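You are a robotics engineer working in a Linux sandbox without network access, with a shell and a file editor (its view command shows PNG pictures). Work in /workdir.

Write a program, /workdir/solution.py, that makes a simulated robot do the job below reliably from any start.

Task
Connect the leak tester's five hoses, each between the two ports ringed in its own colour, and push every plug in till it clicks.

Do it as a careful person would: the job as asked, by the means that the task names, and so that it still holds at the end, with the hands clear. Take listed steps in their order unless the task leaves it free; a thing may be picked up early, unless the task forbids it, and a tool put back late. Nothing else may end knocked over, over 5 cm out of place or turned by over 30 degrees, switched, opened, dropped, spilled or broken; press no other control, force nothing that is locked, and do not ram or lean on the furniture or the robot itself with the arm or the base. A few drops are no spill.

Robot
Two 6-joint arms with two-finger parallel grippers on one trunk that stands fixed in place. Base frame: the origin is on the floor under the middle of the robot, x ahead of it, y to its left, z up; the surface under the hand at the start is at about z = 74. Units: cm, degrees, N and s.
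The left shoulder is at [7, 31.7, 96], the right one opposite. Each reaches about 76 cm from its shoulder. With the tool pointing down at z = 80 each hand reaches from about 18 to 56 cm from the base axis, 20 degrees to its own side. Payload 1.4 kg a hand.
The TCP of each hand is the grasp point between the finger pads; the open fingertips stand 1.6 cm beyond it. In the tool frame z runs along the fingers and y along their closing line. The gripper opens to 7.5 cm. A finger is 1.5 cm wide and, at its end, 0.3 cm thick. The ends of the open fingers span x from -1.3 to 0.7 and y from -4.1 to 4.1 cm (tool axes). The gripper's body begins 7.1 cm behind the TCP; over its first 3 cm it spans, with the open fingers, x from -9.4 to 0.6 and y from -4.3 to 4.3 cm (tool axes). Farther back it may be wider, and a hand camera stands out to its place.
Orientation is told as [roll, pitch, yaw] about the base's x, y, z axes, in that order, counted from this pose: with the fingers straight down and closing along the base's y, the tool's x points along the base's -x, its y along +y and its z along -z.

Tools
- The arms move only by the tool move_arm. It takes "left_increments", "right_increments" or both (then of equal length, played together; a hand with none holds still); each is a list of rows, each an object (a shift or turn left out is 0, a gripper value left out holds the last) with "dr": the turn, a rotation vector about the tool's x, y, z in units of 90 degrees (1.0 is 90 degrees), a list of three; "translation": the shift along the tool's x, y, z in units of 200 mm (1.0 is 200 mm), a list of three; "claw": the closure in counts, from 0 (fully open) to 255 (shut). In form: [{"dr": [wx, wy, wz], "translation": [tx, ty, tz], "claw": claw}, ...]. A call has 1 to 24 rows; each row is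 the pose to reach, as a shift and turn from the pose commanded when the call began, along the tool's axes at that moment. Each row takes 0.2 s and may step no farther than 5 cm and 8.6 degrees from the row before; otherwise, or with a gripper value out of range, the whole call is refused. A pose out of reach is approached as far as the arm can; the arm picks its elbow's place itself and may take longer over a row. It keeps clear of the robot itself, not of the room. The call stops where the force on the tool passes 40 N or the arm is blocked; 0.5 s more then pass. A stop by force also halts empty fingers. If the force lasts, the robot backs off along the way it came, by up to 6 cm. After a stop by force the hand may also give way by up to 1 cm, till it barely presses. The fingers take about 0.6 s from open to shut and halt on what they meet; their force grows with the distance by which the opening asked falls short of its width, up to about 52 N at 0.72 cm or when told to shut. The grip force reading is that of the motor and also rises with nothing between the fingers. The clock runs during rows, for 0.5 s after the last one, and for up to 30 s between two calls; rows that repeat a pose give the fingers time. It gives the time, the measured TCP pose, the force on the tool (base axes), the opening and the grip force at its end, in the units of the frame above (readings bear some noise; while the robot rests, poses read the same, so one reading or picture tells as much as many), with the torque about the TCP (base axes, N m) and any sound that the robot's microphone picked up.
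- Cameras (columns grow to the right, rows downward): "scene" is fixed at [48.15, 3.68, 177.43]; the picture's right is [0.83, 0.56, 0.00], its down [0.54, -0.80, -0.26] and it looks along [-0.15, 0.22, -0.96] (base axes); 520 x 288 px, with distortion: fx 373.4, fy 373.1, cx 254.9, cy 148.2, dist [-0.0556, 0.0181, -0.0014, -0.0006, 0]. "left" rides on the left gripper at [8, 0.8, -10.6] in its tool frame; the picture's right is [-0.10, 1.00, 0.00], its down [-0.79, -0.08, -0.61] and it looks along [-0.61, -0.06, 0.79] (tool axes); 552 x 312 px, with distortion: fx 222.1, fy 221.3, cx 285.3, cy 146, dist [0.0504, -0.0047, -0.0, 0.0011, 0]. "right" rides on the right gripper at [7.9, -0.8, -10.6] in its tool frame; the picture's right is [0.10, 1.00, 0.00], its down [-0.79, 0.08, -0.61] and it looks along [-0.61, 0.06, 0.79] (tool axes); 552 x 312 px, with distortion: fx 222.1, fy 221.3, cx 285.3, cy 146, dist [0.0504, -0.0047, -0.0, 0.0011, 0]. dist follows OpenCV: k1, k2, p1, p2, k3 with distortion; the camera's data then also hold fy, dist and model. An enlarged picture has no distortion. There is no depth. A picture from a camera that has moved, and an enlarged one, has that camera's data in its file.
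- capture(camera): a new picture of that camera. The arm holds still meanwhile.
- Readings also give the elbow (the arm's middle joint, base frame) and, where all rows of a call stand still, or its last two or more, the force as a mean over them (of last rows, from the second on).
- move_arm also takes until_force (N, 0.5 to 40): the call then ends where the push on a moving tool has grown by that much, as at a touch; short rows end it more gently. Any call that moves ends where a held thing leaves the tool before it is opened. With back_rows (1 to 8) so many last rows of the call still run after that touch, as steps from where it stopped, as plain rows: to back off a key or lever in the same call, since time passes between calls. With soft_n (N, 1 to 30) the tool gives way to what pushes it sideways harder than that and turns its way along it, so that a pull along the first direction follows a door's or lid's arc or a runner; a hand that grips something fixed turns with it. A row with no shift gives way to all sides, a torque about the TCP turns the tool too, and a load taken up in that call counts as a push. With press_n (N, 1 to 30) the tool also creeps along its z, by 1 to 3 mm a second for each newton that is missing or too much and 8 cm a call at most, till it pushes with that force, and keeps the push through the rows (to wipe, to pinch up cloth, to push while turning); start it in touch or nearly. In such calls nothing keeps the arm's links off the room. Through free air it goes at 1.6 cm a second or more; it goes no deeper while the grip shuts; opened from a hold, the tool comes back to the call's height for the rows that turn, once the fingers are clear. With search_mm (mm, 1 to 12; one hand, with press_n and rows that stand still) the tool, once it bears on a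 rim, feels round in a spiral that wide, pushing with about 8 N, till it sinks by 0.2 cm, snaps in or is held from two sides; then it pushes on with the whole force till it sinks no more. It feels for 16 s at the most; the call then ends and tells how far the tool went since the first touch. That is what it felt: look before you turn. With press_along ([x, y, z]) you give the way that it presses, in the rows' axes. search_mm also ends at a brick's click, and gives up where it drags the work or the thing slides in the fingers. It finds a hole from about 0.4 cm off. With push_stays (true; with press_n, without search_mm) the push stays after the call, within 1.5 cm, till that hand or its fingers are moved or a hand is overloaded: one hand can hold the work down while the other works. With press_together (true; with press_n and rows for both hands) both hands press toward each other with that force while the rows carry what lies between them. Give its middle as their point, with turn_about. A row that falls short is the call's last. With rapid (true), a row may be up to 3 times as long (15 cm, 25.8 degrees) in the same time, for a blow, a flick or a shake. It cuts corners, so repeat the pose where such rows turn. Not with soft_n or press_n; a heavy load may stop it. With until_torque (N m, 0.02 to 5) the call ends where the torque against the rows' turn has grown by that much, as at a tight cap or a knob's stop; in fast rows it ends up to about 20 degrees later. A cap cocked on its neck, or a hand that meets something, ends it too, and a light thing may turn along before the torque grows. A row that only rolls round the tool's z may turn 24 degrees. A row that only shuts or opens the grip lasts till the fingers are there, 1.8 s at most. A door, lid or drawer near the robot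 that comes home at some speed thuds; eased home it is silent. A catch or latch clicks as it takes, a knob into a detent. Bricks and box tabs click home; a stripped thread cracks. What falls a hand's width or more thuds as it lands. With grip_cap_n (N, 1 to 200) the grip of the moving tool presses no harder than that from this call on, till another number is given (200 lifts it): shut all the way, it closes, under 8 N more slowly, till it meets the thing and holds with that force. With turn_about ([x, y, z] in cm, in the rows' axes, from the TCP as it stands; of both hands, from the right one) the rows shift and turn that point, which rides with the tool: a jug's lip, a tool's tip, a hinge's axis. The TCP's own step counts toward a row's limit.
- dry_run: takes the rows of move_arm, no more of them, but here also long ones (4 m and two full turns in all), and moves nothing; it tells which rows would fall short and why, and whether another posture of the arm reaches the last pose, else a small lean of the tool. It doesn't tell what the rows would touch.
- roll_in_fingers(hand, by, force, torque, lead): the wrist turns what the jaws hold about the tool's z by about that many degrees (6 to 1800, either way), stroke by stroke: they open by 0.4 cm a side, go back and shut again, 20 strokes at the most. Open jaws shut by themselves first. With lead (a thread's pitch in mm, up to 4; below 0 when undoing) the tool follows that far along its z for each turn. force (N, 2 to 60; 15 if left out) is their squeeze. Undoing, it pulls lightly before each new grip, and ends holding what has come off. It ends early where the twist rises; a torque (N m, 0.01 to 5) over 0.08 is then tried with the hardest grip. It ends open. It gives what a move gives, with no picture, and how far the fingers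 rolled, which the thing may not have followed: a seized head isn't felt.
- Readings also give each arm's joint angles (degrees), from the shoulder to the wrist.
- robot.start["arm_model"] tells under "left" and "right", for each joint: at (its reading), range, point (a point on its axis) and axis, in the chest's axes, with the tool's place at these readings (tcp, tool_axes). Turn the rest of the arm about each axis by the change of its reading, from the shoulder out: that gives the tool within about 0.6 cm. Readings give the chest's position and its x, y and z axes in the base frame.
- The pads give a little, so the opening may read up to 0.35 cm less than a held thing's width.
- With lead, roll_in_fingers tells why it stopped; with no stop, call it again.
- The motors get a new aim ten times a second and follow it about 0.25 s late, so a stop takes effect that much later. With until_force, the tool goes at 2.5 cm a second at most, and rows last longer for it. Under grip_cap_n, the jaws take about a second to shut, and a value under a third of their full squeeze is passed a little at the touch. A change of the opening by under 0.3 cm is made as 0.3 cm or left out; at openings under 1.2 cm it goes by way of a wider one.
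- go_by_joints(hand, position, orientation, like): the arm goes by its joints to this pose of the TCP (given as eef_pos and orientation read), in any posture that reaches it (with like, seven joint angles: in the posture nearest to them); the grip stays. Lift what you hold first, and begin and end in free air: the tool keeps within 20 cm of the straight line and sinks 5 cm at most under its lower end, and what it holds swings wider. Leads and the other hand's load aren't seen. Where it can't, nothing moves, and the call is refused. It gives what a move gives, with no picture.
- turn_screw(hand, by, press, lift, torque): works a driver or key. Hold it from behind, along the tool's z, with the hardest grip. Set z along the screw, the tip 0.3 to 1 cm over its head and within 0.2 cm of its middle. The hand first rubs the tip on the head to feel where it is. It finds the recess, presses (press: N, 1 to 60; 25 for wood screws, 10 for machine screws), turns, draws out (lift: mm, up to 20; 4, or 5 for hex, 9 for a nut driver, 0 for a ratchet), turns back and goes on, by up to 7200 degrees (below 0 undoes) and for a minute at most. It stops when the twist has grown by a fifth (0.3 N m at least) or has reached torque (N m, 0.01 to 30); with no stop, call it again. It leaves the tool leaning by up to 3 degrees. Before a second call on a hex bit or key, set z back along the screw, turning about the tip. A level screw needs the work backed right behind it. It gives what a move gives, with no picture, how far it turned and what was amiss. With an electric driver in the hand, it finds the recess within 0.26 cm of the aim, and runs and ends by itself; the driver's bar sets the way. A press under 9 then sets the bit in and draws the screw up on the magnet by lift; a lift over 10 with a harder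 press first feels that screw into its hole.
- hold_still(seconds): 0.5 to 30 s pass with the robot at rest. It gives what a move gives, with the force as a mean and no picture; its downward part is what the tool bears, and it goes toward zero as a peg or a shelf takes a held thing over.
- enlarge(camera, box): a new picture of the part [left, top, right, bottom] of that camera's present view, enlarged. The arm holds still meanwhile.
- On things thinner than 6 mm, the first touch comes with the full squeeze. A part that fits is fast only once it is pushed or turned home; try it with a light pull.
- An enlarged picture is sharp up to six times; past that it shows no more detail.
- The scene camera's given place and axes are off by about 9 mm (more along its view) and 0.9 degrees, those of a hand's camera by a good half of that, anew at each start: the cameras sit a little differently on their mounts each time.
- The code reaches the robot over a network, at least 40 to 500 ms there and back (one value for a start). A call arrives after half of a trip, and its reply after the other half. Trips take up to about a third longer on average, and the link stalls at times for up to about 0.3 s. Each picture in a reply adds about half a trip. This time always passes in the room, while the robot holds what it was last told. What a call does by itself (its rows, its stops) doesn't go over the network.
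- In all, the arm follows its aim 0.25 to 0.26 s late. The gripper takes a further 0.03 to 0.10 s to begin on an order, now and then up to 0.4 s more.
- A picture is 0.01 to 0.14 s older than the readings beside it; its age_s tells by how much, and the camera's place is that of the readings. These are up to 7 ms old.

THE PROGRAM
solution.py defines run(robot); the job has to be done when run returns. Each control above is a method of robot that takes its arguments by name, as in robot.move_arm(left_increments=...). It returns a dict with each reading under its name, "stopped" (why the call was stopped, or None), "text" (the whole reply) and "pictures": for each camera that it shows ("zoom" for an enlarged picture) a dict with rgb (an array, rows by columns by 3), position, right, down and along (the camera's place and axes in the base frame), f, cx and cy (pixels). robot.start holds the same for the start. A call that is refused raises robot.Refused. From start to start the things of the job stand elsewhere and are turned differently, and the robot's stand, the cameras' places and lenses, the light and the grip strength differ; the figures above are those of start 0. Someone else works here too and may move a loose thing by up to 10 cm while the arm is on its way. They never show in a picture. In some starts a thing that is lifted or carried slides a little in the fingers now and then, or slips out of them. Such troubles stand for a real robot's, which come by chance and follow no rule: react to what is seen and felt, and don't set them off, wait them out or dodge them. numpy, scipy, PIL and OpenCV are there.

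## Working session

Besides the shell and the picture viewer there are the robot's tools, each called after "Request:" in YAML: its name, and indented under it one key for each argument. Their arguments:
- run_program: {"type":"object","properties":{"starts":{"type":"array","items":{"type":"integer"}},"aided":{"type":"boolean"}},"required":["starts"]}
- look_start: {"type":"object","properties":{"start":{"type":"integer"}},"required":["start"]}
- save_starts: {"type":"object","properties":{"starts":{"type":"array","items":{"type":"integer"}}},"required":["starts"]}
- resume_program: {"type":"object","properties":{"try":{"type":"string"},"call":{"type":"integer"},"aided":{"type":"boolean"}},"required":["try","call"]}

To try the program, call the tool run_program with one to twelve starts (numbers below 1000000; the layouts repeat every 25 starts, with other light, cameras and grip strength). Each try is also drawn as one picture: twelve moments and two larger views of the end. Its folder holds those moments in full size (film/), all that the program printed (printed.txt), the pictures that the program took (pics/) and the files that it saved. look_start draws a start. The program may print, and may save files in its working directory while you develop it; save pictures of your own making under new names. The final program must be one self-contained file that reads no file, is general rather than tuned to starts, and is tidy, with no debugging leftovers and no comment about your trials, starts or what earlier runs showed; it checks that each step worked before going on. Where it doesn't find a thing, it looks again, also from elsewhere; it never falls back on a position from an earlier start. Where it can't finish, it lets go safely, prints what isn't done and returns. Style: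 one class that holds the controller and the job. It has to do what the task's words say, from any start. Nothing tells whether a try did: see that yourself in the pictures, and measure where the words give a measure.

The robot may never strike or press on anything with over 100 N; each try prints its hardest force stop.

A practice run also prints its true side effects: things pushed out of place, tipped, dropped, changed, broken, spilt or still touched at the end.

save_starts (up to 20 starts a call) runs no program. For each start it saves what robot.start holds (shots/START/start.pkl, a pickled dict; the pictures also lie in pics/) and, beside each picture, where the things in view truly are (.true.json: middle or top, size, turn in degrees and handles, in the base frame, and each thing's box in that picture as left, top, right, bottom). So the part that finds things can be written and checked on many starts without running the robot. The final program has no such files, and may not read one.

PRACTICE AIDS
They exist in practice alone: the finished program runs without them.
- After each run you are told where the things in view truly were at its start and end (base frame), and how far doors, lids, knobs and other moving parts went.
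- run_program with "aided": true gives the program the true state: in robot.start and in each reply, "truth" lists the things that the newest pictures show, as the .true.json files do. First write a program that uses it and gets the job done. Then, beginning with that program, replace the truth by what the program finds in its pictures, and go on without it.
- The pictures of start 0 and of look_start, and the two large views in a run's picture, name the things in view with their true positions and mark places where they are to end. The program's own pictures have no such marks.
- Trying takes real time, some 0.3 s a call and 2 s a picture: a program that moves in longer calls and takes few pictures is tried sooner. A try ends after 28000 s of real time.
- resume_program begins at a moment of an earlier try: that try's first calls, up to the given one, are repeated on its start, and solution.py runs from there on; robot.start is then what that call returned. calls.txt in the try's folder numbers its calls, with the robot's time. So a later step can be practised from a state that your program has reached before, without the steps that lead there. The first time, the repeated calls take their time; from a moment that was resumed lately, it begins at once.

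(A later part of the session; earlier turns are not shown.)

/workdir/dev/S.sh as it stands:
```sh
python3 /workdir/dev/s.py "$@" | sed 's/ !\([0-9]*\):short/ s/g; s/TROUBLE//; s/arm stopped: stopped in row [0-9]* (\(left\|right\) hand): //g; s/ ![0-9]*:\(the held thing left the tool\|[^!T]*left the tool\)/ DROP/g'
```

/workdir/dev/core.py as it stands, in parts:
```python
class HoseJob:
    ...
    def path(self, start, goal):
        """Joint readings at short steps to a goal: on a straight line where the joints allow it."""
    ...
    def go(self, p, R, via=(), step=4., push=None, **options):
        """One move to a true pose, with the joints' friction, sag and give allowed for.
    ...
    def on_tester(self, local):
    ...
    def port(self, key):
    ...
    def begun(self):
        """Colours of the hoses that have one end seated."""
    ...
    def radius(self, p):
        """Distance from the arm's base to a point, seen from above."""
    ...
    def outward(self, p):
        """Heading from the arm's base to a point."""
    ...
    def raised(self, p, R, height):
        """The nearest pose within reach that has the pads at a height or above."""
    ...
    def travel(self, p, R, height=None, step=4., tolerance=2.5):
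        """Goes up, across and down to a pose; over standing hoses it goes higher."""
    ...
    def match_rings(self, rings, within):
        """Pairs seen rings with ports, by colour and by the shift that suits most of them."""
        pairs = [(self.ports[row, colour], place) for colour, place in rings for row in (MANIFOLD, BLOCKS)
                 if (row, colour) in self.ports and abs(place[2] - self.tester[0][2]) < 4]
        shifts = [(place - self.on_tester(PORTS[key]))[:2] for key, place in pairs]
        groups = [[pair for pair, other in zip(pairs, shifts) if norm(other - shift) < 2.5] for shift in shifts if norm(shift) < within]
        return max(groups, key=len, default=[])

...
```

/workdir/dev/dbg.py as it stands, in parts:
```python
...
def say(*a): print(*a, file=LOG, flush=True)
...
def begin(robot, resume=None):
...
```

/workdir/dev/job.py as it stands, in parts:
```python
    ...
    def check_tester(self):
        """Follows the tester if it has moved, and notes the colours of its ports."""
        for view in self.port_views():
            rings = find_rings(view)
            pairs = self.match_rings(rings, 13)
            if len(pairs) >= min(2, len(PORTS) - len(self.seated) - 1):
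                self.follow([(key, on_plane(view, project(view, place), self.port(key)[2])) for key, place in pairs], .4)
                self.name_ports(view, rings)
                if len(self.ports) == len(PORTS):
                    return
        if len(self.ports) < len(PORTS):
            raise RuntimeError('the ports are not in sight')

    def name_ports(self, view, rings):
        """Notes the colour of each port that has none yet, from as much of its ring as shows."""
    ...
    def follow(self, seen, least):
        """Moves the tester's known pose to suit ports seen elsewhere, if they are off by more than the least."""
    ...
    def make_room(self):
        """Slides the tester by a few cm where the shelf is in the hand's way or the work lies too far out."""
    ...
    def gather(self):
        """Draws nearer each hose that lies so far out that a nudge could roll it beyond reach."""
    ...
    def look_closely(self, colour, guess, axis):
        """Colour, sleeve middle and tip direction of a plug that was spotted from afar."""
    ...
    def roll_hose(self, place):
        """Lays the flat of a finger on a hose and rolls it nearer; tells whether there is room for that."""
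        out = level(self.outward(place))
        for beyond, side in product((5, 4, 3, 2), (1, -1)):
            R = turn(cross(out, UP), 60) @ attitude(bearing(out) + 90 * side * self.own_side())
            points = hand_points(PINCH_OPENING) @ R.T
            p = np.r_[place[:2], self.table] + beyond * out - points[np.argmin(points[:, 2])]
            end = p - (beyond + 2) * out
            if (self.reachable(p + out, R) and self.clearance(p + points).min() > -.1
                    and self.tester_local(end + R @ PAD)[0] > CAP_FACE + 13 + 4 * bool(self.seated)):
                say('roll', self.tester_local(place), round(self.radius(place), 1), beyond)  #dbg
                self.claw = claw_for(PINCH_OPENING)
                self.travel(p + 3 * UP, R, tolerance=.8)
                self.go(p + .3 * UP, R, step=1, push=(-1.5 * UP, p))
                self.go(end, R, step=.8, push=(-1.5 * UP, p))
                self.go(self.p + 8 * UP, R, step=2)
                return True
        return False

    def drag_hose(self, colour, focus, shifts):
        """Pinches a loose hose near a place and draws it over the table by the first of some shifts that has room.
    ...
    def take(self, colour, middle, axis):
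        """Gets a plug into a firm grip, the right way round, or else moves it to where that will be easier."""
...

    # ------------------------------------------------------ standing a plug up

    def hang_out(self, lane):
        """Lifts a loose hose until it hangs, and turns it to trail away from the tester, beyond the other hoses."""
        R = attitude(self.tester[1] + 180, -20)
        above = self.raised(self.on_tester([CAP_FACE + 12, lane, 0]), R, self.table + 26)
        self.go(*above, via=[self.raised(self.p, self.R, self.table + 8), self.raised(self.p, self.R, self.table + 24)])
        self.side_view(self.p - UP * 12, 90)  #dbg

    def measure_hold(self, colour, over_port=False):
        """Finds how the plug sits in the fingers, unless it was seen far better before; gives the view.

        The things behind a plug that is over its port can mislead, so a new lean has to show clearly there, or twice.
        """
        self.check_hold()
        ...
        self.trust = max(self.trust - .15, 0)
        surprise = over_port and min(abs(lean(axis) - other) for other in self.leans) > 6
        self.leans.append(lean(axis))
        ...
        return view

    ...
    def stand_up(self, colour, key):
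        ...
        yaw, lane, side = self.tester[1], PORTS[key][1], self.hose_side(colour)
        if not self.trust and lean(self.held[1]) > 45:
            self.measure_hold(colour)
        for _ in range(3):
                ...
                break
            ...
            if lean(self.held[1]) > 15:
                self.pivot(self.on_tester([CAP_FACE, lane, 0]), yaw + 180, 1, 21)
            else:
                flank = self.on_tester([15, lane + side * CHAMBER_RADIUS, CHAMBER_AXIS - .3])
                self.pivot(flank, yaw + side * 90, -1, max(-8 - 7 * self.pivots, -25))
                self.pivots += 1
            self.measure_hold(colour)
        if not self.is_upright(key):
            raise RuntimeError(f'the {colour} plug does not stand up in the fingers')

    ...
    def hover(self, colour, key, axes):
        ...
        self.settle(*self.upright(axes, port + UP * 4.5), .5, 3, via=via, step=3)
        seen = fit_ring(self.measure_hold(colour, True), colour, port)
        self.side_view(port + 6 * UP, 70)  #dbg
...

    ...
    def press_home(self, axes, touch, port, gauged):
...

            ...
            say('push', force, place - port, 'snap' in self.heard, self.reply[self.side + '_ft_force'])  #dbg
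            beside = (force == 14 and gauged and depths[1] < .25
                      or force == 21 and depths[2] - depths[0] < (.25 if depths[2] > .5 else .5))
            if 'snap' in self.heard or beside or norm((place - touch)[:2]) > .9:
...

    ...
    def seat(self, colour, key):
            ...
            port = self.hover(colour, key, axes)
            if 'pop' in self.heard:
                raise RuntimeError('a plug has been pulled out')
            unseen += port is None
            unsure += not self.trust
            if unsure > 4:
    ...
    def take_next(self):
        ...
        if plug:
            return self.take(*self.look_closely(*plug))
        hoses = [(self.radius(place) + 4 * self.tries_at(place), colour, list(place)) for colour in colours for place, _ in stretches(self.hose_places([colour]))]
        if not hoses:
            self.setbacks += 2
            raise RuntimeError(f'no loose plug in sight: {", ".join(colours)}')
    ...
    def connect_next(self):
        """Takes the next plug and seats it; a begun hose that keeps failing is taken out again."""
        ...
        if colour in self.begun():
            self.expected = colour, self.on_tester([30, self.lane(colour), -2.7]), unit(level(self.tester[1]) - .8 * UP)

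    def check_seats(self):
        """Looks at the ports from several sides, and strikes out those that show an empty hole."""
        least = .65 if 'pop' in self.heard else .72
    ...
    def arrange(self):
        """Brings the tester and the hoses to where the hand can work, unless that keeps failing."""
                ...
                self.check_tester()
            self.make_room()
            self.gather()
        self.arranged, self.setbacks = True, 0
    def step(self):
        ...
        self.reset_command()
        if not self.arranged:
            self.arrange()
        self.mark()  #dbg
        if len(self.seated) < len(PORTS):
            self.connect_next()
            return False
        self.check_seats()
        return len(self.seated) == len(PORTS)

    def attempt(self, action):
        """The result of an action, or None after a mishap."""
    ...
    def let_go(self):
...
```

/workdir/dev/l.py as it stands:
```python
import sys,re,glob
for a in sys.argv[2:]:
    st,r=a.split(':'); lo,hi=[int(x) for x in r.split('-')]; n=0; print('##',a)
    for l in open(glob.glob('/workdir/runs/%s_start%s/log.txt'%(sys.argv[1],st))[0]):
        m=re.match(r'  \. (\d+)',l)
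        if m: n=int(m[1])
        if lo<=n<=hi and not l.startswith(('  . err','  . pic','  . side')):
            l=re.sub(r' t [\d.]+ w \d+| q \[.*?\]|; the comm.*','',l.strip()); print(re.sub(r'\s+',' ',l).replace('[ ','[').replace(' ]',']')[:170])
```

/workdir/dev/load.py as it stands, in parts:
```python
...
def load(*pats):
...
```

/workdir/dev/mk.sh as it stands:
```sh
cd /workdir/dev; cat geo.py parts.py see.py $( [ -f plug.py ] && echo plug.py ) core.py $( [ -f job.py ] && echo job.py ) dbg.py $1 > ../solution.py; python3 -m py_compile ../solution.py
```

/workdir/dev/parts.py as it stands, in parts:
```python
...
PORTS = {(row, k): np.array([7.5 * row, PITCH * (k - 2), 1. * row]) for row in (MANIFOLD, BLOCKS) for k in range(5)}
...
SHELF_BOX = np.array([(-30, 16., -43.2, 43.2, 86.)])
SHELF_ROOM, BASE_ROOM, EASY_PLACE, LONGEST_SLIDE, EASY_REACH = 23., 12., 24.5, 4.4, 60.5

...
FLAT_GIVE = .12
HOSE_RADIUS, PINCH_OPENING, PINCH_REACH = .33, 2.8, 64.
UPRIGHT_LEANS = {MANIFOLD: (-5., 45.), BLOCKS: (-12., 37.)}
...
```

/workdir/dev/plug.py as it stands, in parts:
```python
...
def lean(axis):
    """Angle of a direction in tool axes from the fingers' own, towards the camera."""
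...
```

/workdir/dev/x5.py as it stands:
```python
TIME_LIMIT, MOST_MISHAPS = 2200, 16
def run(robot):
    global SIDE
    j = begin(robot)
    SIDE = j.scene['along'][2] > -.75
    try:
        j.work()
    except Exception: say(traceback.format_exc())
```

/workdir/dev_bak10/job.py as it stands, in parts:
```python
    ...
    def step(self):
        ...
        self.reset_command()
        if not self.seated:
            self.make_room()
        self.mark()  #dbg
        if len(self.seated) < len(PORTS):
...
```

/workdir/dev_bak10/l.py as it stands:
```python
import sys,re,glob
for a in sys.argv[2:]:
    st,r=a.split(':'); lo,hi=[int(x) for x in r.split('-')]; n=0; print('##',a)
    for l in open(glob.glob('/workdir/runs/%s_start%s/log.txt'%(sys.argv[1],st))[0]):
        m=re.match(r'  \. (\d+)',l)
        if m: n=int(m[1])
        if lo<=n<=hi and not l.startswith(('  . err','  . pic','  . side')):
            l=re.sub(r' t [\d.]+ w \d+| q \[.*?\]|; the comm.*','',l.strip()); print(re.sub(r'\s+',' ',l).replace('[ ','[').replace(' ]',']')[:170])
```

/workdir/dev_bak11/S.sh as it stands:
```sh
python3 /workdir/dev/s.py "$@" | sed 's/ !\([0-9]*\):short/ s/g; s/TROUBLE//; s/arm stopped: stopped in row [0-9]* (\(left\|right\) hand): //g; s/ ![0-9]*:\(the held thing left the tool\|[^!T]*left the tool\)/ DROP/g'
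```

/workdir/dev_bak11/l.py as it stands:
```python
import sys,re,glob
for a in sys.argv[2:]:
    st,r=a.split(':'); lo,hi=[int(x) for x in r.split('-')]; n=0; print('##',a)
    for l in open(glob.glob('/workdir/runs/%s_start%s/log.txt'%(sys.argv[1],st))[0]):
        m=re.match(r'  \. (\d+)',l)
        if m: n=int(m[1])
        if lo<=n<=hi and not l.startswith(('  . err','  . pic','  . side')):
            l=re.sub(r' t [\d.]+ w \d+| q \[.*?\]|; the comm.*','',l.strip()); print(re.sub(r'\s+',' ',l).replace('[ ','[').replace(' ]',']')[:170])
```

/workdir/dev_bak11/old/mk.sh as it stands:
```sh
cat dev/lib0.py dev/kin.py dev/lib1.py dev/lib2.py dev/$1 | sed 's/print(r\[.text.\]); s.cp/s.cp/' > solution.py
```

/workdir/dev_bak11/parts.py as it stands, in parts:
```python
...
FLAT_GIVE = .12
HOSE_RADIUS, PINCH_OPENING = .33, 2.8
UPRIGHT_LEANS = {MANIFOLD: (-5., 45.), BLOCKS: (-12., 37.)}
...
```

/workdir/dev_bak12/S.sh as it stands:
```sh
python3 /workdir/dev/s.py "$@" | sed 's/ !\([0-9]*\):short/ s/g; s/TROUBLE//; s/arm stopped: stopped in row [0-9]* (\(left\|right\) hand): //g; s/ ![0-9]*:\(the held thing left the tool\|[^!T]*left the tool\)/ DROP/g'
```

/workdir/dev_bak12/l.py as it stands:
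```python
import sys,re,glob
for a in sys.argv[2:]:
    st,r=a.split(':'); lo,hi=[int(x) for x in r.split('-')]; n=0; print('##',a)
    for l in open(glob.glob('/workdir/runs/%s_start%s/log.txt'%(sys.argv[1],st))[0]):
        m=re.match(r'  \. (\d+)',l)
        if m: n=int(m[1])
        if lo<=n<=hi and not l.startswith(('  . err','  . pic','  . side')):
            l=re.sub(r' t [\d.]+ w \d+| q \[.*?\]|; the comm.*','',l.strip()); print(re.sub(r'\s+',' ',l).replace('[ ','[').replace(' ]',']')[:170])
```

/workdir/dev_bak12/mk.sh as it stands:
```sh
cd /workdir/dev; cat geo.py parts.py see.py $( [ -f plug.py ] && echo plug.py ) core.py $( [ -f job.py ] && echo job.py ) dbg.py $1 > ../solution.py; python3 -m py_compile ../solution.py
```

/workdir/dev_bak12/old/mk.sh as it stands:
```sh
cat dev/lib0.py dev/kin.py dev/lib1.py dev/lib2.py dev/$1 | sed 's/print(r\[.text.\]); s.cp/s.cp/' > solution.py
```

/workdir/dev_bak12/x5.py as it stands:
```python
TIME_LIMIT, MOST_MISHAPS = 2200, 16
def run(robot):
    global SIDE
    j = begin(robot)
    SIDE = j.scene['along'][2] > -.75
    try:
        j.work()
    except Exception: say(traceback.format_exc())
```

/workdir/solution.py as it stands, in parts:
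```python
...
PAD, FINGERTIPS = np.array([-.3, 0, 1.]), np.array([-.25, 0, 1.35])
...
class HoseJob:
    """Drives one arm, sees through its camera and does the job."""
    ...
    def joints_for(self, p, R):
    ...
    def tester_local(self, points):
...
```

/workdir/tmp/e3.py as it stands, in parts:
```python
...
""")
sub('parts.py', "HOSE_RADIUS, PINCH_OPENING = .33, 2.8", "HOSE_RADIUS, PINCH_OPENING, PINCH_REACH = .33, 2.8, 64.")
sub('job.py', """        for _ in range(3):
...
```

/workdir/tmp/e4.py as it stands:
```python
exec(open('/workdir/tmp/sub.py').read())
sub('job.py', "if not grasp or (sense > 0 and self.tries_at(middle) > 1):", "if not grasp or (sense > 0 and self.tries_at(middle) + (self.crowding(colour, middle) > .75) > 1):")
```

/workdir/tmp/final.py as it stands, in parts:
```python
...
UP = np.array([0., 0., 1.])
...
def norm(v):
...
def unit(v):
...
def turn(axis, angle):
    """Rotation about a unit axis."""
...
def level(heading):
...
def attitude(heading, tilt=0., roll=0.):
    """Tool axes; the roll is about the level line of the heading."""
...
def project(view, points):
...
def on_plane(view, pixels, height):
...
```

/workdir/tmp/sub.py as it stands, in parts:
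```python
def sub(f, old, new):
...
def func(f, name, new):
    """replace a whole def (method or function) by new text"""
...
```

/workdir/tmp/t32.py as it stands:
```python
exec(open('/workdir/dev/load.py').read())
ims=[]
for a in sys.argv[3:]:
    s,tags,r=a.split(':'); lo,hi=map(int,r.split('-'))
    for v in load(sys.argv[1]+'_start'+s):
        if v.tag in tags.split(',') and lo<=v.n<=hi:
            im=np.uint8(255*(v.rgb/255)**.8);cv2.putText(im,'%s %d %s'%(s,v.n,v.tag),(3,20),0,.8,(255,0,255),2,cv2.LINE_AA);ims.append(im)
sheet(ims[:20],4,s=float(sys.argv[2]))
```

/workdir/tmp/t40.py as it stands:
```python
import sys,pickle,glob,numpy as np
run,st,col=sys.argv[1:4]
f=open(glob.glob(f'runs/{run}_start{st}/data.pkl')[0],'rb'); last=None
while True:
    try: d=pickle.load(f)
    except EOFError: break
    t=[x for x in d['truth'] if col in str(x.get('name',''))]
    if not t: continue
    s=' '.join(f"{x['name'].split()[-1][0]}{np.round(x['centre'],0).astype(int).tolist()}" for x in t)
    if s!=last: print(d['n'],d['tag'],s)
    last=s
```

```bash
cd /workdir; grep -h "^wall" runs/03[6-9]*/log.txt runs/040*/log.txt | awk '{print int($3)}' | sort -n | uniq -c | tr '\n' ' '; cat > tmp/e5.py <<'EOF'
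exec(open('/workdir/tmp/sub.py').read())
func('job.py','hang_out','''    def hang_out(self, lane):
        """Lifts a loose hose until it hangs, and carries it out so that its tail will come down beyond the other hoses."""
        place = min((self.on_tester([x, lane, 0]) for x in range(30, 44)), key=lambda place: abs(self.radius(place) - HANG_REACH))
        above = self.raised(place, attitude(self.tester[1] + 180, -42), self.table + 27.5)
        self.go(*above, via=[self.raised(self.p, self.R, self.table + 8), self.raised(self.p, self.R, self.table + 27)])
        self.side_view(self.p - UP * 12, 90)  #dbg
''')
sub('parts.py',"SHELF_ROOM, BASE_ROOM, EASY_PLACE, LONGEST_SLIDE, EASY_REACH = 23., 12., 24.5, 4.4, 60.5","SHELF_ROOM, BASE_ROOM, EASY_PLACE, LONGEST_SLIDE = 23., 12., 24.5, 4.4\nHANG_REACH, EASY_REACH, PINCH_REACH = 56.5, 60.5, 64.")
sub('parts.py',"HOSE_RADIUS, PINCH_OPENING, PINCH_REACH = .33, 2.8, 64.","HOSE_RADIUS, PINCH_OPENING = .33, 2.8")
sub('job.py','''    # ------------------------------------------------------ standing a plug up
''','''    def shed(self):
        """Tips the hand low over the table, camera down, so that a hose that has caught on the camera slides off."""
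        out = self.outward(self.on_tester([35, 0, 0]))
        p = np.r_[self.arm.points[0][:2], self.table + 22] + 57 * level(out)
        self.travel(p, attitude(out + 180, -50), self.table + 25)
        self.side_view(self.p - UP * 8, 90)  #dbg
        for swung in (0, 25, -25, 0):
            self.go(p, attitude(out + 180 + swung, -100))
            self.side_view(self.p - UP * 8, 90)  #dbg
        self.go(*self.raised(p, attitude(out + 180, -50), self.table + 28))
        self.side_view(self.p - UP * 8, 90)  #dbg

    # ------------------------------------------------------ standing a plug up
''')
sub('job.py','''        if 'pop' in self.heard:
            self.check_seats()
''','''        if 'pop' in self.heard:
            self.shed()
            self.check_seats()
''')
sub('job.py','''            return self.take(*self.look_closely(*plug))
        hoses =''','''            return self.take(*self.look_closely(*plug))
        if self.setbacks % 3 == 0 and not self.begun():
            self.shed()
        hoses =''')
sub('core.py',"for shift in shifts if norm(shift) < within]","\n                  for shift in sorted(shifts, key=norm) if norm(shift) < within]")
sub('core.py',"if norm(other - shift) < 2.5] \n","if norm(other - shift) < 2.5]\n")
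sub('job.py','''        """Follows the tester if it has moved, and notes the colours of its ports."""''','''        """Follows the tester if it has moved, and notes the colours of its ports; a move that few rings show is checked."""''')
sub('job.py','''                self.follow([(key, on_plane(view, project(view, place), self.port(key)[2])) for key, place in pairs], .4)
                self.name_ports(view, rings)
                if len(self.ports) == len(PORTS):''','''                moved = self.follow([(key, on_plane(view, project(view, place), self.port(key)[2])) for key, place in pairs])
                self.name_ports(view, rings)
                if len(self.ports) == len(PORTS) and (len(pairs) > 2 or moved < 1):''')
func('job.py','follow','''    def follow(self, seen):
        """Moves the tester's known pose to suit ports that are clearly seen elsewhere; gives how far off they were."""
        origin, yaw = self.tester
        off = max((norm(place - self.port(key)) for key, place in seen), default=0)

        def misses(x):
            gaps = [(origin + turn(UP, yaw + x[2]) @ PORTS[key] - place)[:2] + x[:2] for key, place in seen]
            return np.r_[np.ravel(gaps) / .1, x[2] / 3]

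        if off > .4:
            x = least_squares(misses, np.zeros(3)).x
            say('follow', x, len(seen))  #dbg
            self.tester = origin + np.r_[x[:2], 0], yaw + x[2]
        return off
''')
EOF
python3 tmp/e5.py; grep -n "follow(" dev/*.py; cat tmp/sub.py; cat dev/x6.py dev/x9.py | head -50
```

```text
      5 73       1 74       1 76       2 77       2 78       1 81       3 82       1 83       1 84       2 85       2 86       3 87       3 88 dev/job.py:19:                moved = self.follow([(key, on_plane(view, project(view, place), self.port(key)[2])) for key, place in pairs])
dev/job.py:40:    def follow(self, seen):
dev/s.py:34:        elif w[0]=='follow': print(' follow(%s)'%f1(v[:3]),end='')
def sub(f, old, new):
    p='/workdir/dev/'+f; s=open(p).read()
    assert s.count(old)==1, (f, s.count(old), old[:60])
    open(p,'w').write(s.replace(old,new))
def func(f, name, new):
    """replace a whole def (method or function) by new text"""
    import re
    p='/workdir/dev/'+f; L=open(p).read().split('\n')
    i=[k for k,l in enumerate(L) if re.match(r'(    )?def %s\('%name,l)]; assert len(i)==1,(name,i); i=i[0]
    ind=len(L[i])-len(L[i].lstrip()); j=i+1
    while j<len(L) and (not L[j].strip() or len(L[j])-len(L[j].lstrip())>ind): j+=1
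    while not L[j-1].strip(): j-=1
    L[i:j]=new.strip('\n').split('\n'); open(p,'w').write('\n'.join(L))
import re
def run(robot):
    j = begin(robot)
    for side in ('right', 'left'):
        j.use_arm(side)
        j.travel(*j.rest_pose(), height=j.table + 28)
    j.travel(np.array([30., 35, 92]), attitude(180, -10))
    p0, R0 = j.command
    first = True
    for y in (24, 31.7, 39, 50):
      for x in (19, 21, 23):
        out = []
        for heading, tilt in ((180, -10), (150, -10), (125, -10), (110, -10), (95, -10), (80, -10), (125, 5), (125, -25), (-125, -10), (-95, -10)):
            R = attitude(heading, tilt)
            zs = np.arange(86, 73.9, -1)
            rows = [dict(dr=list(to_vector(R0.T @ R) / 90), translation=list(R0.T @ (np.array([x, y, z]) - p0) / 20)) for z in zs]
            try:
                r = robot.dry_run(left_increments=rows)
            except robot.Refused as e:
                say('refused', e); continue
            if first and 'short' in r['text']: say(r); first = False
            m = re.search(r'row (\d+)', r['text'])
            out.append('%2d%s' % (zs[int(m[1]) - 1] + 1, 'b' if 'body' in r['text'] else 'j') if m else ' --')
        say(y, x, *out)
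def roll_hose(self, place, slant, opening, force):
    out = level(self.outward(place))
    for beyond, side in product(np.arange(5, 0, -.5), (1, -1)):
        R = turn(cross(out, UP), slant) @ attitude(bearing(out) + 90 * side * self.own_side())
        points = hand_points(opening) @ R.T
        p = np.r_[place[:2], self.table] + beyond * out - points[np.argmin(points[:, 2])]
        if self.reachable(p, R, 6) and self.reachable(p + 3 * UP, R, 3) and self.clearance(p + points).min() > -.1:
            break
    else:
        raise RuntimeError('out of reach')
    say('roll', place, beyond, side, points[:, 2].argmin())
    self.claw = claw_for(opening)
    self.travel(p + 3 * UP, R, tolerance=.8)
    say('above', self.p - p)
    self.go(p + .3 * UP, R, step=1, push=(-force * UP, p))
    say('on', self.p - p)
    self.robot.capture(camera=self.side)
    for back in (3, 7):
        self.go(p - back * out, R, step=.8, push=(-force * UP, p))
        say('back', self.p - p)
        self.robot.capture(camera=self.side)
    self.go(self.p + 8 * UP - 2 * out, R, step=2)
def run(robot):
    global SIDE
    j = begin(robot)
    try:
```

```bash
cd /workdir; cat > dev/x10.py <<'EOF'
def run(robot):
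    global SIDE
    j = begin(robot, ('040_start136', 266))
    SIDE = True
    try:
        for _ in range(3):
            if j.attempt(j.step) is None: j.let_go()
    except Exception: say(traceback.format_exc())
EOF
sh dev/mk.sh x10.py; python3 dev/lint.py; sed -n 264,268p runs/040_start136/calls.txt | cut -c1-150
```

```text
undefined attrs {'keep', 'seen', 'side_view', 'trace', 'mark'} unused methods {'__init__', 'work'}
unused globals {'run', 'time'}
264 346.3 s move_arm
265 347.8 s move_arm
266 348.6 s go_by_joints
267 351.7 s move_arm
268 351.8 s enlarge
```

Request:
resume_program:
  try: "040_start136"
  call: 266
  aided: true

```text
start 136: the program ran to its end; ended at 667 s after 234 calls; force stops 0; side effects: none; picture: runs/041_start136/film.png
truly, at the start (base frame, cm): blue hose middle [60.0, -6.2, 74.4]; blue plug middle [60.0, 10.1, 74.7], turned 0.0 degrees; blue plug middle [60.0, -22.5, 74.7], turned 180.0 degrees; red hose middle [63.4, -5.3, 74.4]; red plug middle [63.1, 11.0, 74.7], turned 2.0 degrees; red plug middle [63.7, -21.6, 74.7], turned -179.0 degrees; white hose middle [71.8, -9.6, 74.4]; white plug middle [71.9, 6.7, 74.7], turned 0.0 degrees; white plug middle [71.8, -25.9, 74.7], turned 176.0 degrees; green hose middle [56.3, -45.3, 74.4]; green plug middle [60.8, -29.7, 74.7], turned -15.0 degrees; green plug middle [51.8, -61.0, 74.7], turned 164.0 degrees; yellow hose middle [60.7, -53.3, 74.4]; yellow plug middle [65.3, -37.6, 74.7], turned -16.0 degrees; yellow plug middle [56.0, -68.9, 74.7], turned 163.0 degrees; plunger middle [50.8, 37.3, 80.7], turned -50.0 degrees
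truly, at the end (base frame, cm): blue hose middle [59.7, -6.2, 74.4]; blue plug middle [60.0, 10.1, 74.7], turned 1.0 degrees; blue plug middle [58.7, -22.5, 74.7], turned 176.0 degrees; red hose middle [61.1, -5.1, 74.4]; red plug middle [63.2, 11.1, 74.7], turned -7.0 degrees; red plug middle [60.2, -21.3, 74.7], turned 1.0 degrees; white hose middle [57.0, -49.8, 74.7]; white plug middle [64.6, -42.4, 74.8], turned 146.0 degrees; white plug middle [52.2, -40.4, 74.9], turned 162.0 degrees; green hose middle [35.1, -20.9, 87.8]; green plug middle [37.2, -13.5, 80.7], turned 10.0 degrees; green plug middle [30.1, -27.8, 79.7], turned -66.0 degrees; yellow hose middle [48.7, -34.4, 82.6]; yellow plug middle [37.8, -34.6, 80.7], turned 13.0 degrees; yellow plug middle [62.8, -33.6, 75.3], turned -27.0 degrees; leak tester middle [39.1, -29.3, 76.8], turned -89.0 degrees
Setback: the white plug did not click
```

```bash
cd /workdir; sh dev/S.sh '041_start136'; python3 tmp/t43.py 041 .6 4 136:266-285; python3 tmp/t42.py 041; python3 tmp/t40.py 041 136 white | head
```

```text
#### 041_start136
267(3) seats [((1, 2), 0.95)] seats [] seats [] seats [] seats [] W[21,-3 h83 d-12] pinch white [24.06 1.77 -4.2 ] 0 aside -0.47 [-0.02 -0.03 -0.2 ] shift [ 8.35 -0.07 0. ] pinched 0.43 dragged [ 0.55 -0.01 0.58]
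310(2) W[25,5 h145 d-1] c8 φ79? C C0.4 C φ-16? F0.7 F0.6 F0.5 F F φ12? φ56~ X31(-0.6,-0.1,-3.0) g1.8 φ2? φ16? X31(-0.9,-0.1,-2.5) g1.5 φ3? X31(-0.6,-0.2,-2.8) g2.3 φ5? X31(-0.5,-0.0,-2.6) g2.1 φ-3? X31(-0.1,0.1,-2.7) g2.2 φ-0? X31(0.0,-0.4,-2.9) g2.3 T447:white did not click laid out [ 29.48 -13.63 -0.28]
455(2) Y[26,-7 h69 d0] φ72 C C φ-10~ φ20 OK21
6 63 63
start136 w 328 hand [35.  0. 23.] tail [49. -4.  2.] -> [ 38. -13.  -4.] ox 28.0
start136 y 474 hand [34. -7. 22.] tail [49. -8. -0.] -> [50. -8. -3.] ox 28.0
282 tester h[57, -33, 75] p[47, -23, 76] p[54, -46, 75]
312 tester h[62, -33, 75] p[55, -23, 75] p[56, -44, 75]
328 held h[74, -29, 95] p[65, -28, 100] p[77, -32, 81]
339 held h[62, -31, 84] p[52, -28, 84] p[66, -41, 75]
352 held h[51, -35, 84] p[45, -25, 86] p[60, -43, 75]
354 held h[48, -31, 84] p[37, -28, 87] p[56, -41, 75]
370 held h[50, -32, 81] p[38, -28, 86] p[58, -43, 75]
373 held h[50, -31, 81] p[38, -28, 87] p[57, -42, 75]
389 held h[51, -32, 80] p[39, -28, 85] p[57, -43, 75]
403 held h[51, -33, 79] p[39, -28, 86] p[58, -45, 75]
```

View /workdir/tmp/a.png

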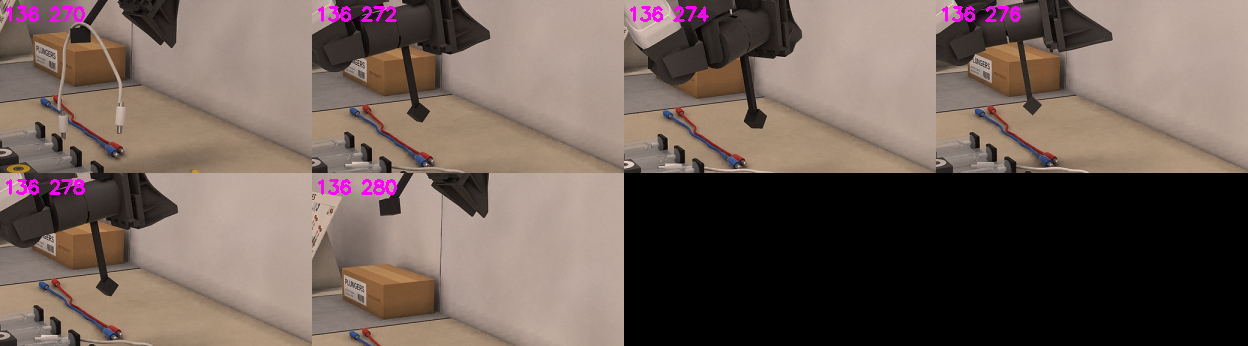

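```bash
cd /workdir; python3 dev/l.py 041 136:312-372 | cut -c1-130| sed 's/right joints allow.*//' | grep -v "^\. \|spotted"; python3 tmp/t32.py 041 .6 136:hover,held:312-390; cp tmp/a.png tmp/b.png; python3 tmp/t43.py 041 .6 4 136:320-356; python3 -c "
import cv2,numpy as np
a=cv2.imread('/workdir/tmp/a.png');b=cv2.imread('/workdir/tmp/b.png');w=max(a.shape[1],b.shape[1])
p=lambda i:np.pad(i,((0,0),(0,w-i.shape[1]),(0,0)))
cv2.imwrite('/workdir/tmp/a.png',np.vstack([p(b),p(a)]))"
```

```text
## 136:312-372
measured white [25.2 5.22 -3.91] [-0.82 0.57 0.02]
hover 1.5 [-0.15 -0. 0.] cost 7.736584005430977 lift 0.24281742914541837
grasp at [0.09 -0.02 0.11] dz -0.09722134803328686 shift [-0.06 0.06 -0.]
picked 1.26 [2.05 0. 1.42] 81
held white score 0.65 share 0.61 tip [2.13 -0.08 1.96] lean [78.52 0.1]
pivot 1 51 -28 2.5 short 0.24 dz -0.16
pivot 1 51 8 2.5 short 0.42 dz 0.06
pivot 1 51 8 3.2 short 0.29 dz 0.05
held white score 0.58 share 0.48 tip [-0.85 -0.03 2.06] lean [-16. -1.68]
pivot -1 38 -22 1.4 short 0.69 dz -0.22
pivot -1 38 -22 2.1 short 0.63 dz -0.22
pivot -1 38 -22 2.8 short 0.52 dz -0.13
pivot -1 38 -22 3.5 short 0.25 dz 0.08
pivot -1 38 -25 3.5 short 0.11 dz 0.13
held white score 0.52 share 0.55 tip [0.59 -0.03 4.77] lean [11.87 0.61]
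held white score 0.61 share 0.73 tip [1.73 -0.08 2.65] lean [55.96 -0.04]
ring [0.25 0.19 -0.12] h -180
aimed [0.12 -0.17 0.57]
touch 0 [-0.24 -0.13 -1.42] [-0.05 0. 0.]
push 7 [-0.64 -0.09 -1.74] False [1.1, -0.1, 5.1]
push 14 [-0.71 -0.12 -1.93] False [-0.2, -0.7, 12.7]
push 21 [-0.77 -0.12 -2.09] False [-0.2, 1.2, 20.5]
push 26 [-0.69 -0.13 -2.35] False [-0.6, 0.6, 23.6]
push 31 [-0.56 -0.14 -2.97] False [2.6, 0.8, 21.5]
gauged 1.81 -0.8
held white score 0.59 share 0.61 tip [0.94 -0.01 3.37] lean [2.49 -0.72]
ring [0.27 0.22 -0.06] h -180
held white score 0.57 share 0.52 tip [1.14 -0.03 3.08] lean [15.78 -0.2]
ring [0.2 0.48 -0.07] h -165
9 63 63
```

View /workdir/tmp/a.png

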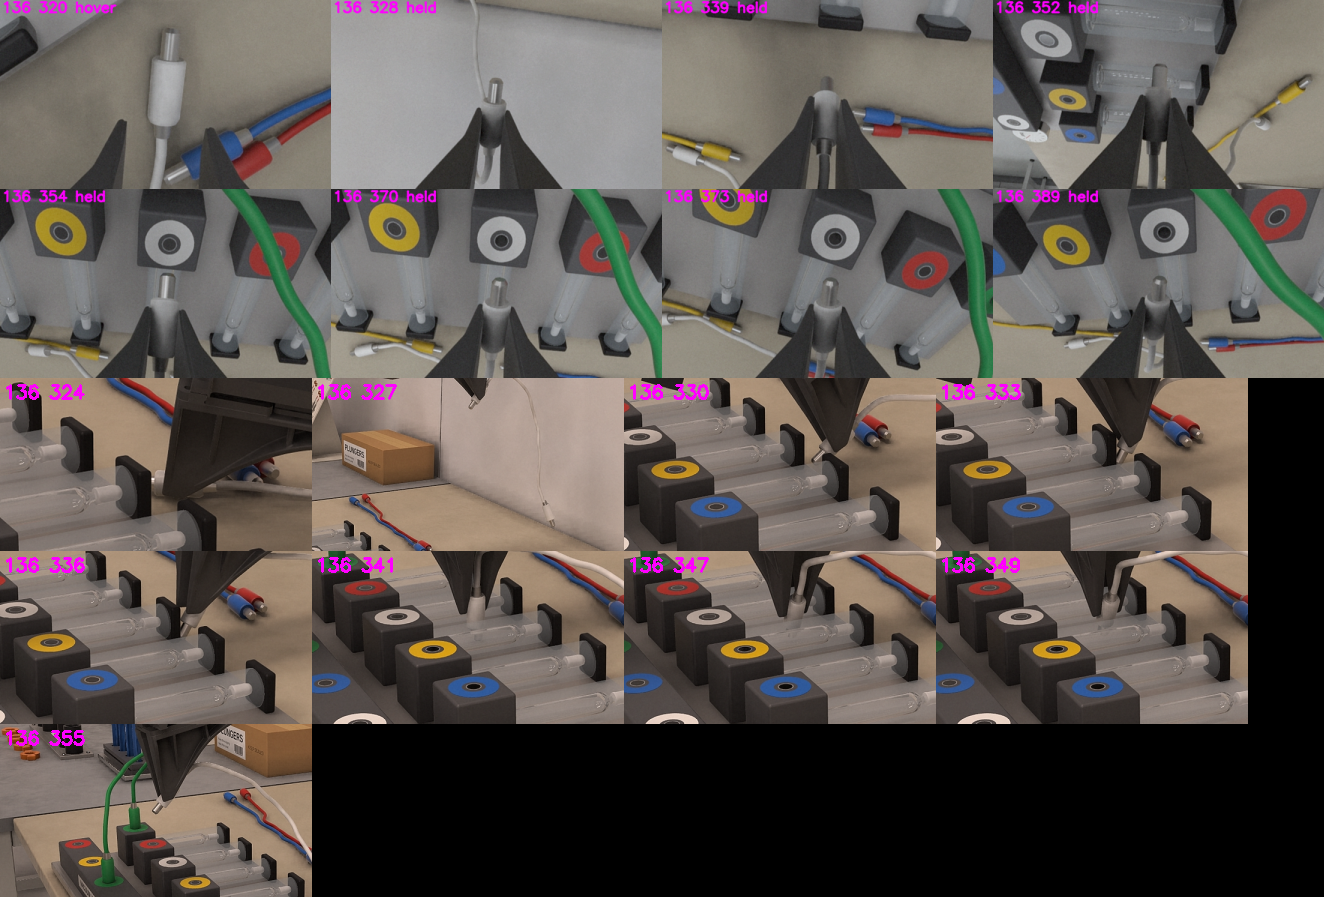

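```bash
cd /workdir; sed -n '/^def lean/,/^$/p;/^def fit_held/,$p' dev/plug.py; cat > tmp/t47.py <<'EOF'
exec(open('/workdir/dev/load.py').read())
rows=[]
for d in sorted(glob.glob('/workdir/runs/03[6-8]_start*')+glob.glob('/workdir/runs/04*_start*')):
    if not os.path.exists(d+'/data.pkl'): continue
    fits={}; n=0; prev=''
    for l in open(d+'/log.txt'):
        m=re.match(r'  \. pic (\d+)',l)
        if m: n=int(m[1])
        m=re.match(r'held (\w+) score ([-\d.]+) share ([-\d.]+) tip \[(.*?)\] lean \[\s*([-\d.]+)',l)
        if m: fits[n]=(float(m[2])+float(m[3]),float(m[5]),prev); prev='held'
        if l.startswith('pivot'): prev='cap' if l.split()[1]=='1' else 'flank'
        if l.startswith('picked'): prev='pick'
        if l.startswith('push'): prev='push'
    f=open(d+'/data.pkl','rb')
    while True:
        try: v=SimpleNamespace(**pickle.load(f))
        except EOFError: break
        if v.tag!='held' or v.n not in fits: continue
        pl=[np.array(x['centre']) for x in v.truth if x['name']==v.colour+' plug']; ho=[x for x in v.truth if x['name']==v.colour+' hose']
        if not pl or not ho: continue
        c=min(pl,key=lambda p:norm(p-v.p))
        e=min((np.array(x) for x in ho[0]['corners']),key=lambda p:norm(p-c))
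        if norm(c-v.p)>6 or not 1.9<norm(c-e)<2.7: t=np.nan
        else: t=lean(unit(c-e)@v.R)
        rows.append((d.split('/')[-1],v.n,v.colour,*fits[v.n],lean(v.held[1]),t))
pickle.dump(rows,open('/workdir/tmp/rows47.pkl','wb'))
print(len(rows),np.mean([np.isnan(r[-1]) for r in rows]))
EOF
python3 tmp/t47.py
```

```text
def lean(axis):
    """Angle of a direction in tool axes from the fingers' own, towards the camera."""
    return degrees(atan2(axis[0], axis[2]))

def fit_held(view, colour, expected, off_pad):
    """Merit, tip and tip direction of the plug between the fingers, from a view in tool axes.

    It is expected at about a lean, and about so far from the middle of the pads.
    """
    image = 60 * np.log(view.rgb + 12)
    slopes = [cv2.Sobel(cv2.GaussianBlur(image, (0, 0), 1.3), -1, *way) / 8 for way in ((1, 0), (0, 1))]
    leans = np.arange(np.clip(expected - 35, -20, 55), np.clip(expected + 35, 20, 90), 2.5)
    grid = np.array(list(product(leans, np.arange(1.5, 4.1, .08), off_pad + np.array([-.3, 0, .3]))))
    axes, across = (np.c_[np.sin(angles), 0 * angles, np.cos(angles)] for angles in np.radians([grid[:, 0], grid[:, 0] - 90]))
    tips = PAD + grid[:, 1:2] * axes + grid[:, 2:] * across
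    pixels, normals = held_edges(view, tips, axes)
    steps = np.linalg.norm(sample(slopes[0], pixels) * normals[..., :1] + sample(slopes[1], pixels) * normals[..., 1:], axis=2)
    facing = np.cross(axes, [0, -1, 0])[:, None] * np.array([[.7], [.7], [.7], [.4], [.4]])
    shown = sample(likeness(view, colour), project(view, tips[:, None] - axes[:, None] * np.array([[1.5], [2.5], [3.6], [.3], [4.3]]) + facing))
    scores = np.sqrt(ramp(steps, 1, 12)).mean(1) + shown @ [.06, .06, .06, -.04, -.04]
    fits = []
    for _ in range(3):
        best = np.argmax(scores)
        share, tip, axis = refine_held(view, image, tips[best], grid[best, 0], off_pad)
        fits.append((share + scores[best], share, tip, axis))
        scores[(np.abs(grid[:, 0] - grid[best, 0]) < 7) & (np.abs(grid[:, 1] - grid[best, 1]) < .3)] = -1
    merit, share, tip, axis = max(fits, key=lambda fit: fit[0])
    say('held', colour, 'score', round(merit - share, 2), 'share', round(share, 2), 'tip', tip, 'lean', np.array([lean(axis), -degrees(asin(axis[1]))]))  #dbg
    return merit, tip, axis
1096 0.06113138686131387
```

```bash
cd /workdir; python3 - <<'EOF'
import pickle,numpy as np
R=[r for r in pickle.load(open('tmp/rows47.pkl','rb')) if not np.isnan(r[-1])]
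for ph in ('pick','cap','flank'):
    X=[r for r in R if r[5]==ph]
    e=np.array([r[7]-r[6] for r in X]); print(ph,len(X),'true-assumed pct',np.percentile(e,[1,5,50,95,99]).round(0))
    for r in X:
        thr=1.05 if r[2]=='white' else 1.3
        if r[3]>thr and (abs(r[4]-r[7])>9 or abs(r[4]-r[6])>15 and r[3]<1.45): print('   ',r[0],r[1],r[2],'merit %.2f fit %.0f assumed %.0f true %.0f'%(r[3],r[4],r[6],r[7]), 'WRONG' if abs(r[4]-r[7])>9 else '')
X=[r for r in R if r[5] in('held','push')]
print('port',len(X))
for r in X:
    thr=1.05 if r[2]=='white' else 1.3
    if r[3]>thr and (abs(r[4]-r[7])>9 or abs(r[4]-r[6])>15 and r[3]<1.45): print('   ',r[0],r[1],r[2],r[5],'merit %.2f fit %.0f assumed %.0f true %.0f'%(r[3],r[4],r[6],r[7]), 'WRONG' if abs(r[4]-r[7])>9 else '')
EOF
```

```text
pick 198 true-assumed pct [-10.  -3.   0.   9.  16.]
    038_start86 848 white merit 1.35 fit 57 assumed 64 true 75 WRONG
cap 222 true-assumed pct [-20.  -7.   3.  27.  66.]
    037_start68 1166 blue merit 1.38 fit 79 assumed 31 true 86 
    037_start95 103 blue merit 1.32 fit -4 assumed 16 true -7 
    038_start86 194 yellow merit 1.36 fit -6 assumed 16 true 17 WRONG
    038_start86 349 blue merit 1.33 fit -1 assumed 19 true 15 WRONG
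    038_start86 859 white merit 1.17 fit -14 assumed 16 true 17 WRONG
    040_start136 481 blue merit 1.32 fit 2 assumed 16 true 22 WRONG
    041_start136 339 white merit 1.06 fit -16 assumed 13 true 25 WRONG
    041_start136 484 yellow merit 1.44 fit -10 assumed 13 true 20 WRONG
flank 207 true-assumed pct [-73. -48.  -4.  56.  94.]
    037_start50 631 white merit 1.38 fit -4 assumed 11 true -4 
    037_start61 1376 green merit 1.32 fit -11 assumed 11 true -65 WRONG
    037_start64 634 white merit 1.20 fit -11 assumed 11 true -15 
    037_start68 257 white merit 1.33 fit -18 assumed 11 true -20 
    038_start86 236 yellow merit 1.37 fit -4 assumed 11 true -10 
    038_start86 269 yellow merit 1.42 fit -5 assumed 11 true -8 
    038_start86 869 white merit 1.13 fit 49 assumed 11 true 40 WRONG
    038_start92 352 red merit 1.42 fit 10 assumed 11 true -1 WRONG
    040_start129 76 yellow merit 1.39 fit 71 assumed 11 true 72 
    040_start145 788 red merit 1.37 fit 10 assumed 11 true 106 WRONG
    040_start146 368 white merit 1.09 fit -12 assumed 11 true -38 WRONG
    040_start146 378 white merit 1.15 fit -15 assumed 11 true -40 WRONG
    040_start146 390 white merit 1.06 fit -22 assumed 11 true -42 WRONG
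    041_start136 352 white merit 1.07 fit 12 assumed 11 true 57 WRONG
port 402
    037_start50 590 white held merit 1.12 fit -14 assumed 11 true 11 WRONG
    037_start52 447 white held merit 1.53 fit -3 assumed 8 true 7 WRONG
    037_start52 539 white held merit 1.35 fit 8 assumed 2 true -3 WRONG
    037_start59 594 white held merit 1.27 fit -13 assumed 24 true 26 WRONG
    037_start60 247 white held merit 1.18 fit 7 assumed 2 true -2 WRONG
    037_start64 564 white held merit 1.25 fit -9 assumed 26 true 24 WRONG
    037_start66 433 white held merit 1.10 fit 6 assumed -1 true -4 WRONG
    037_start68 1019 white held merit 1.15 fit 40 assumed 11 true 99 WRONG
    038_start76 656 white held merit 1.30 fit 8 assumed 18 true 17 WRONG
    038_start83 619 white held merit 1.40 fit -15 assumed 8 true 8 WRONG
    038_start84 389 yellow held merit 1.32 fit -14 assumed 16 true 15 WRONG
    038_start84 554 red held merit 1.39 fit 1 assumed -4 true -8 WRONG
    038_start86 352 blue held merit 1.42 fit 15 assumed -1 true 15 
    038_start86 399 blue push merit 1.41 fit 15 assumed -1 true 14 
    038_start86 447 blue push merit 1.32 fit 14 assumed -1 true 18 
    038_start86 502 blue push merit 1.43 fit 17 assumed -1 true 18 
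    038_start86 1377 green held merit 1.32 fit 5 assumed 22 true 27 WRONG
    038_start86 1441 green held merit 1.50 fit 44 assumed 39 true 34 WRONG
    038_start88 494 white held merit 1.38 fit 2 assumed 13 true 12 WRONG
    038_start89 570 white held merit 1.08 fit 29 assumed 9 true 5 WRONG
    038_start92 518 green held merit 1.41 fit -8 assumed 27 true 25 WRONG
    040_start145 463 white held merit 1.11 fit 25 assumed 2 true 0 WRONG
    040_start145 747 red held merit 1.46 fit -4 assumed 13 true 93 WRONG
    041_start136 354 white held merit 1.34 fit 56 assumed 12 true 54 
    041_start136 370 white push merit 1.20 fit 2 assumed 12 true 86 WRONG
    041_start136 373 white held merit 1.09 fit 16 assumed 12 true 87 WRONG
    041_start136 389 white push merit 1.17 fit 3 assumed 16 true 94 WRONG
    041_start136 403 white push merit 1.14 fit 5 assumed 3 true 93 WRONG
    041_start136 419 white push merit 1.14 fit -3 assumed 5 true 92 WRONG
    041_start136 435 white push merit 1.14 fit -0 assumed -3 true 89 WRONG
```

```bash
cd /workdir; cat > tmp/e6.py <<'EOF'
exec(open('/workdir/tmp/sub.py').read())
func('job.py','shed','''    def shed(self):
        """Tips the hand low over the table, camera down, so that a hose that has caught on the camera slides off."""
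        out = self.outward(self.on_tester([35, 0, 0]))
        p = np.r_[self.arm.points[0][:2], self.table + 21] + 60 * level(out)
        self.travel(p, attitude(out + 180, -55), self.table + 25)
        self.go(p, attitude(out + 180, -100))
        self.side_view(self.p - UP * 8, 90)  #dbg
        self.go(*self.raised(p, attitude(out + 180, -55), self.table + 26))
''')
sub('job.py','''    def measure_hold(self, colour, over_port=False):
        """Finds how the plug sits in the fingers, unless it was seen far better before; gives the view.

        The things behind a plug that is over its port can mislead, so a new lean has to show clearly there, or twice.
''','''    def measure_hold(self, colour, leeway):
        """Finds how the plug sits in the fingers, unless it was seen far better before; gives the view.

        The things behind the plug can mislead, so a lean that is new by more than a leeway has to show clearly, or twice.
''')
sub('job.py',"surprise = over_port and min(abs(lean(axis) - other) for other in self.leans) > 6","surprise = min(abs(lean(axis) - other) for other in self.leans) > leeway")
sub('job.py','''lean(self.held[1]) > 45:
            self.measure_hold(colour)''','''lean(self.held[1]) > 45:
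            self.measure_hold(colour, 13)''')
sub('job.py','''yaw + 180, 1, 21)
''','''yaw + 180, 1, 21)
                self.measure_hold(colour, 13)
''')
sub('job.py','''                self.pivots += 1
            self.measure_hold(colour)
''','''                self.pivots += 1
                self.measure_hold(colour, 90)
''')
sub('job.py',"self.measure_hold(colour, True)","self.measure_hold(colour, 6)")
sub('job.py',"beside = (force == 14 and gauged and depths[1] < .25\n","beside = (depths[-1] > 2 or force == 14 and gauged and depths[1] < .25\n")
sub('job.py','''                return True
            if not tries or abs(depth) > .4:''','''                return True
            if depth > 1.6:
                raise RuntimeError(f'the {self.colour} plug lies askew in the fingers')
            if not tries or abs(depth) > .4:''')
sub('job.py','''unit(level(self.tester[1]) - .8 * UP)
''','''unit(level(self.tester[1]) - .8 * UP)
        else:
            self.arranged = False
''')
sub('job.py','''            self.make_room()
            self.gather()''','''            if not self.seated:
                self.make_room()
            self.gather()''')
sub('job.py','''        if not self.arranged:
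            self.arrange()
        self.mark()  #dbg
        if len(self.seated) < len(PORTS):
            self.connect_next()
            return False
        self.check_seats()
        return len(self.seated) == len(PORTS)
''','''        if len(self.seated) == len(PORTS):
            self.mark()  #dbg
            self.check_seats()
            return len(self.seated) == len(PORTS)
        if not self.arranged:
            self.arrange()
        self.mark()  #dbg
        self.connect_next()
        return False
''')
EOF
python3 tmp/e6.py; sh dev/mk.sh x5.py; python3 dev/lint.py; python3 - <<'EOF'
import sys,pickle; sys.path.insert(0,'/workdir')
import os; os.chdir('/workdir/tmp')
from solution import *
for st in ('040_start132/state_55','040_start136/state_266','040_start144/state_'+sorted(x for x in os.listdir('/workdir/runs/040_start144') if x.startswith('state'))[0][6:-4]):
    j=HoseJob.__new__(HoseJob); j.__dict__.update(pickle.load(open('/workdir/runs/%s.pkl'%st,'rb')))
    out = j.outward(j.on_tester([35, 0, 0])); p = np.r_[j.arm.points[0][:2], j.table + 21] + 60 * level(out)
    print([j.joints_for(p,attitude(out+180,t)).round(0) for t in (-55,-100)])
    for lane in (-14,0,14):
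        place = min((j.on_tester([x, lane, 0]) for x in range(30, 44)), key=lambda place: abs(j.radius(place) - HANG_REACH))
        p,R = j.raised(place, attitude(j.tester[1] + 180, -42), j.table + 27.5); print(lane,j.tester_local(p+R@PAD),j.joints_for(p,R).round(0))
EOF
```

```text
undefined attrs {'trace', 'mark', 'keep', 'seen', 'side_view'} unused methods {'work', '__init__'}
unused globals {'time', 'run'}
[array([-9., 37., 76., 10., 89., -0.]), array([ -9.,  43., 112., -77.,  89.,  -0.])]
-14 [ 37.89 -14.    22.9 ] [ 7. 41. 46. 50. 95.  7.]
0 [38.89  0.   22.9 ] [-10.  43.  41.  52.  84.  -5.]
14 [34.89 14.   22.9 ] [-27.  44.  40.  55.  73. -18.]
[array([ 2., 37., 76.,  7., 91.,  2.]), array([  2.,  43., 112., -80.,  91.,   2.])]
-14 [ 33.89 -14.    22.9 ] [-14.  41.  46.  48.  82.  -9.]
0 [35.89  0.   22.9 ] [ 2. 43. 41. 48. 93.  4.]
14 [32.89 14.   22.9 ] [ 19.  43.  41.  50. 104.  16.]
[array([-5., 37., 76., 11., 91., -2.]), array([ -5.,  43., 112., -76.,  91.,  -2.])]
-14 [ 39.89 -14.    22.9 ] [11. 41. 45. 51. 98.  7.]
0 [40.89 -0.   22.9 ] [-6. 42. 45. 51. 87. -5.]
14 [37.89 14.   22.9 ] [-23.  44.  40.  55.  76. -18.]
```

```bash
cd /workdir; sed -i "s/    SIDE = j.scene\['along'\]\[2\] > -.75/    SIDE = False/" dev/x5.py; sh dev/mk.sh x5.py; cp -r dev dev_bak13; tail -9 solution.py
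```

```text
    return j
TIME_LIMIT, MOST_MISHAPS = 2200, 16
def run(robot):
    global SIDE
    j = begin(robot)
    SIDE = False
    try:
        j.work()
    except Exception: say(traceback.format_exc())
```

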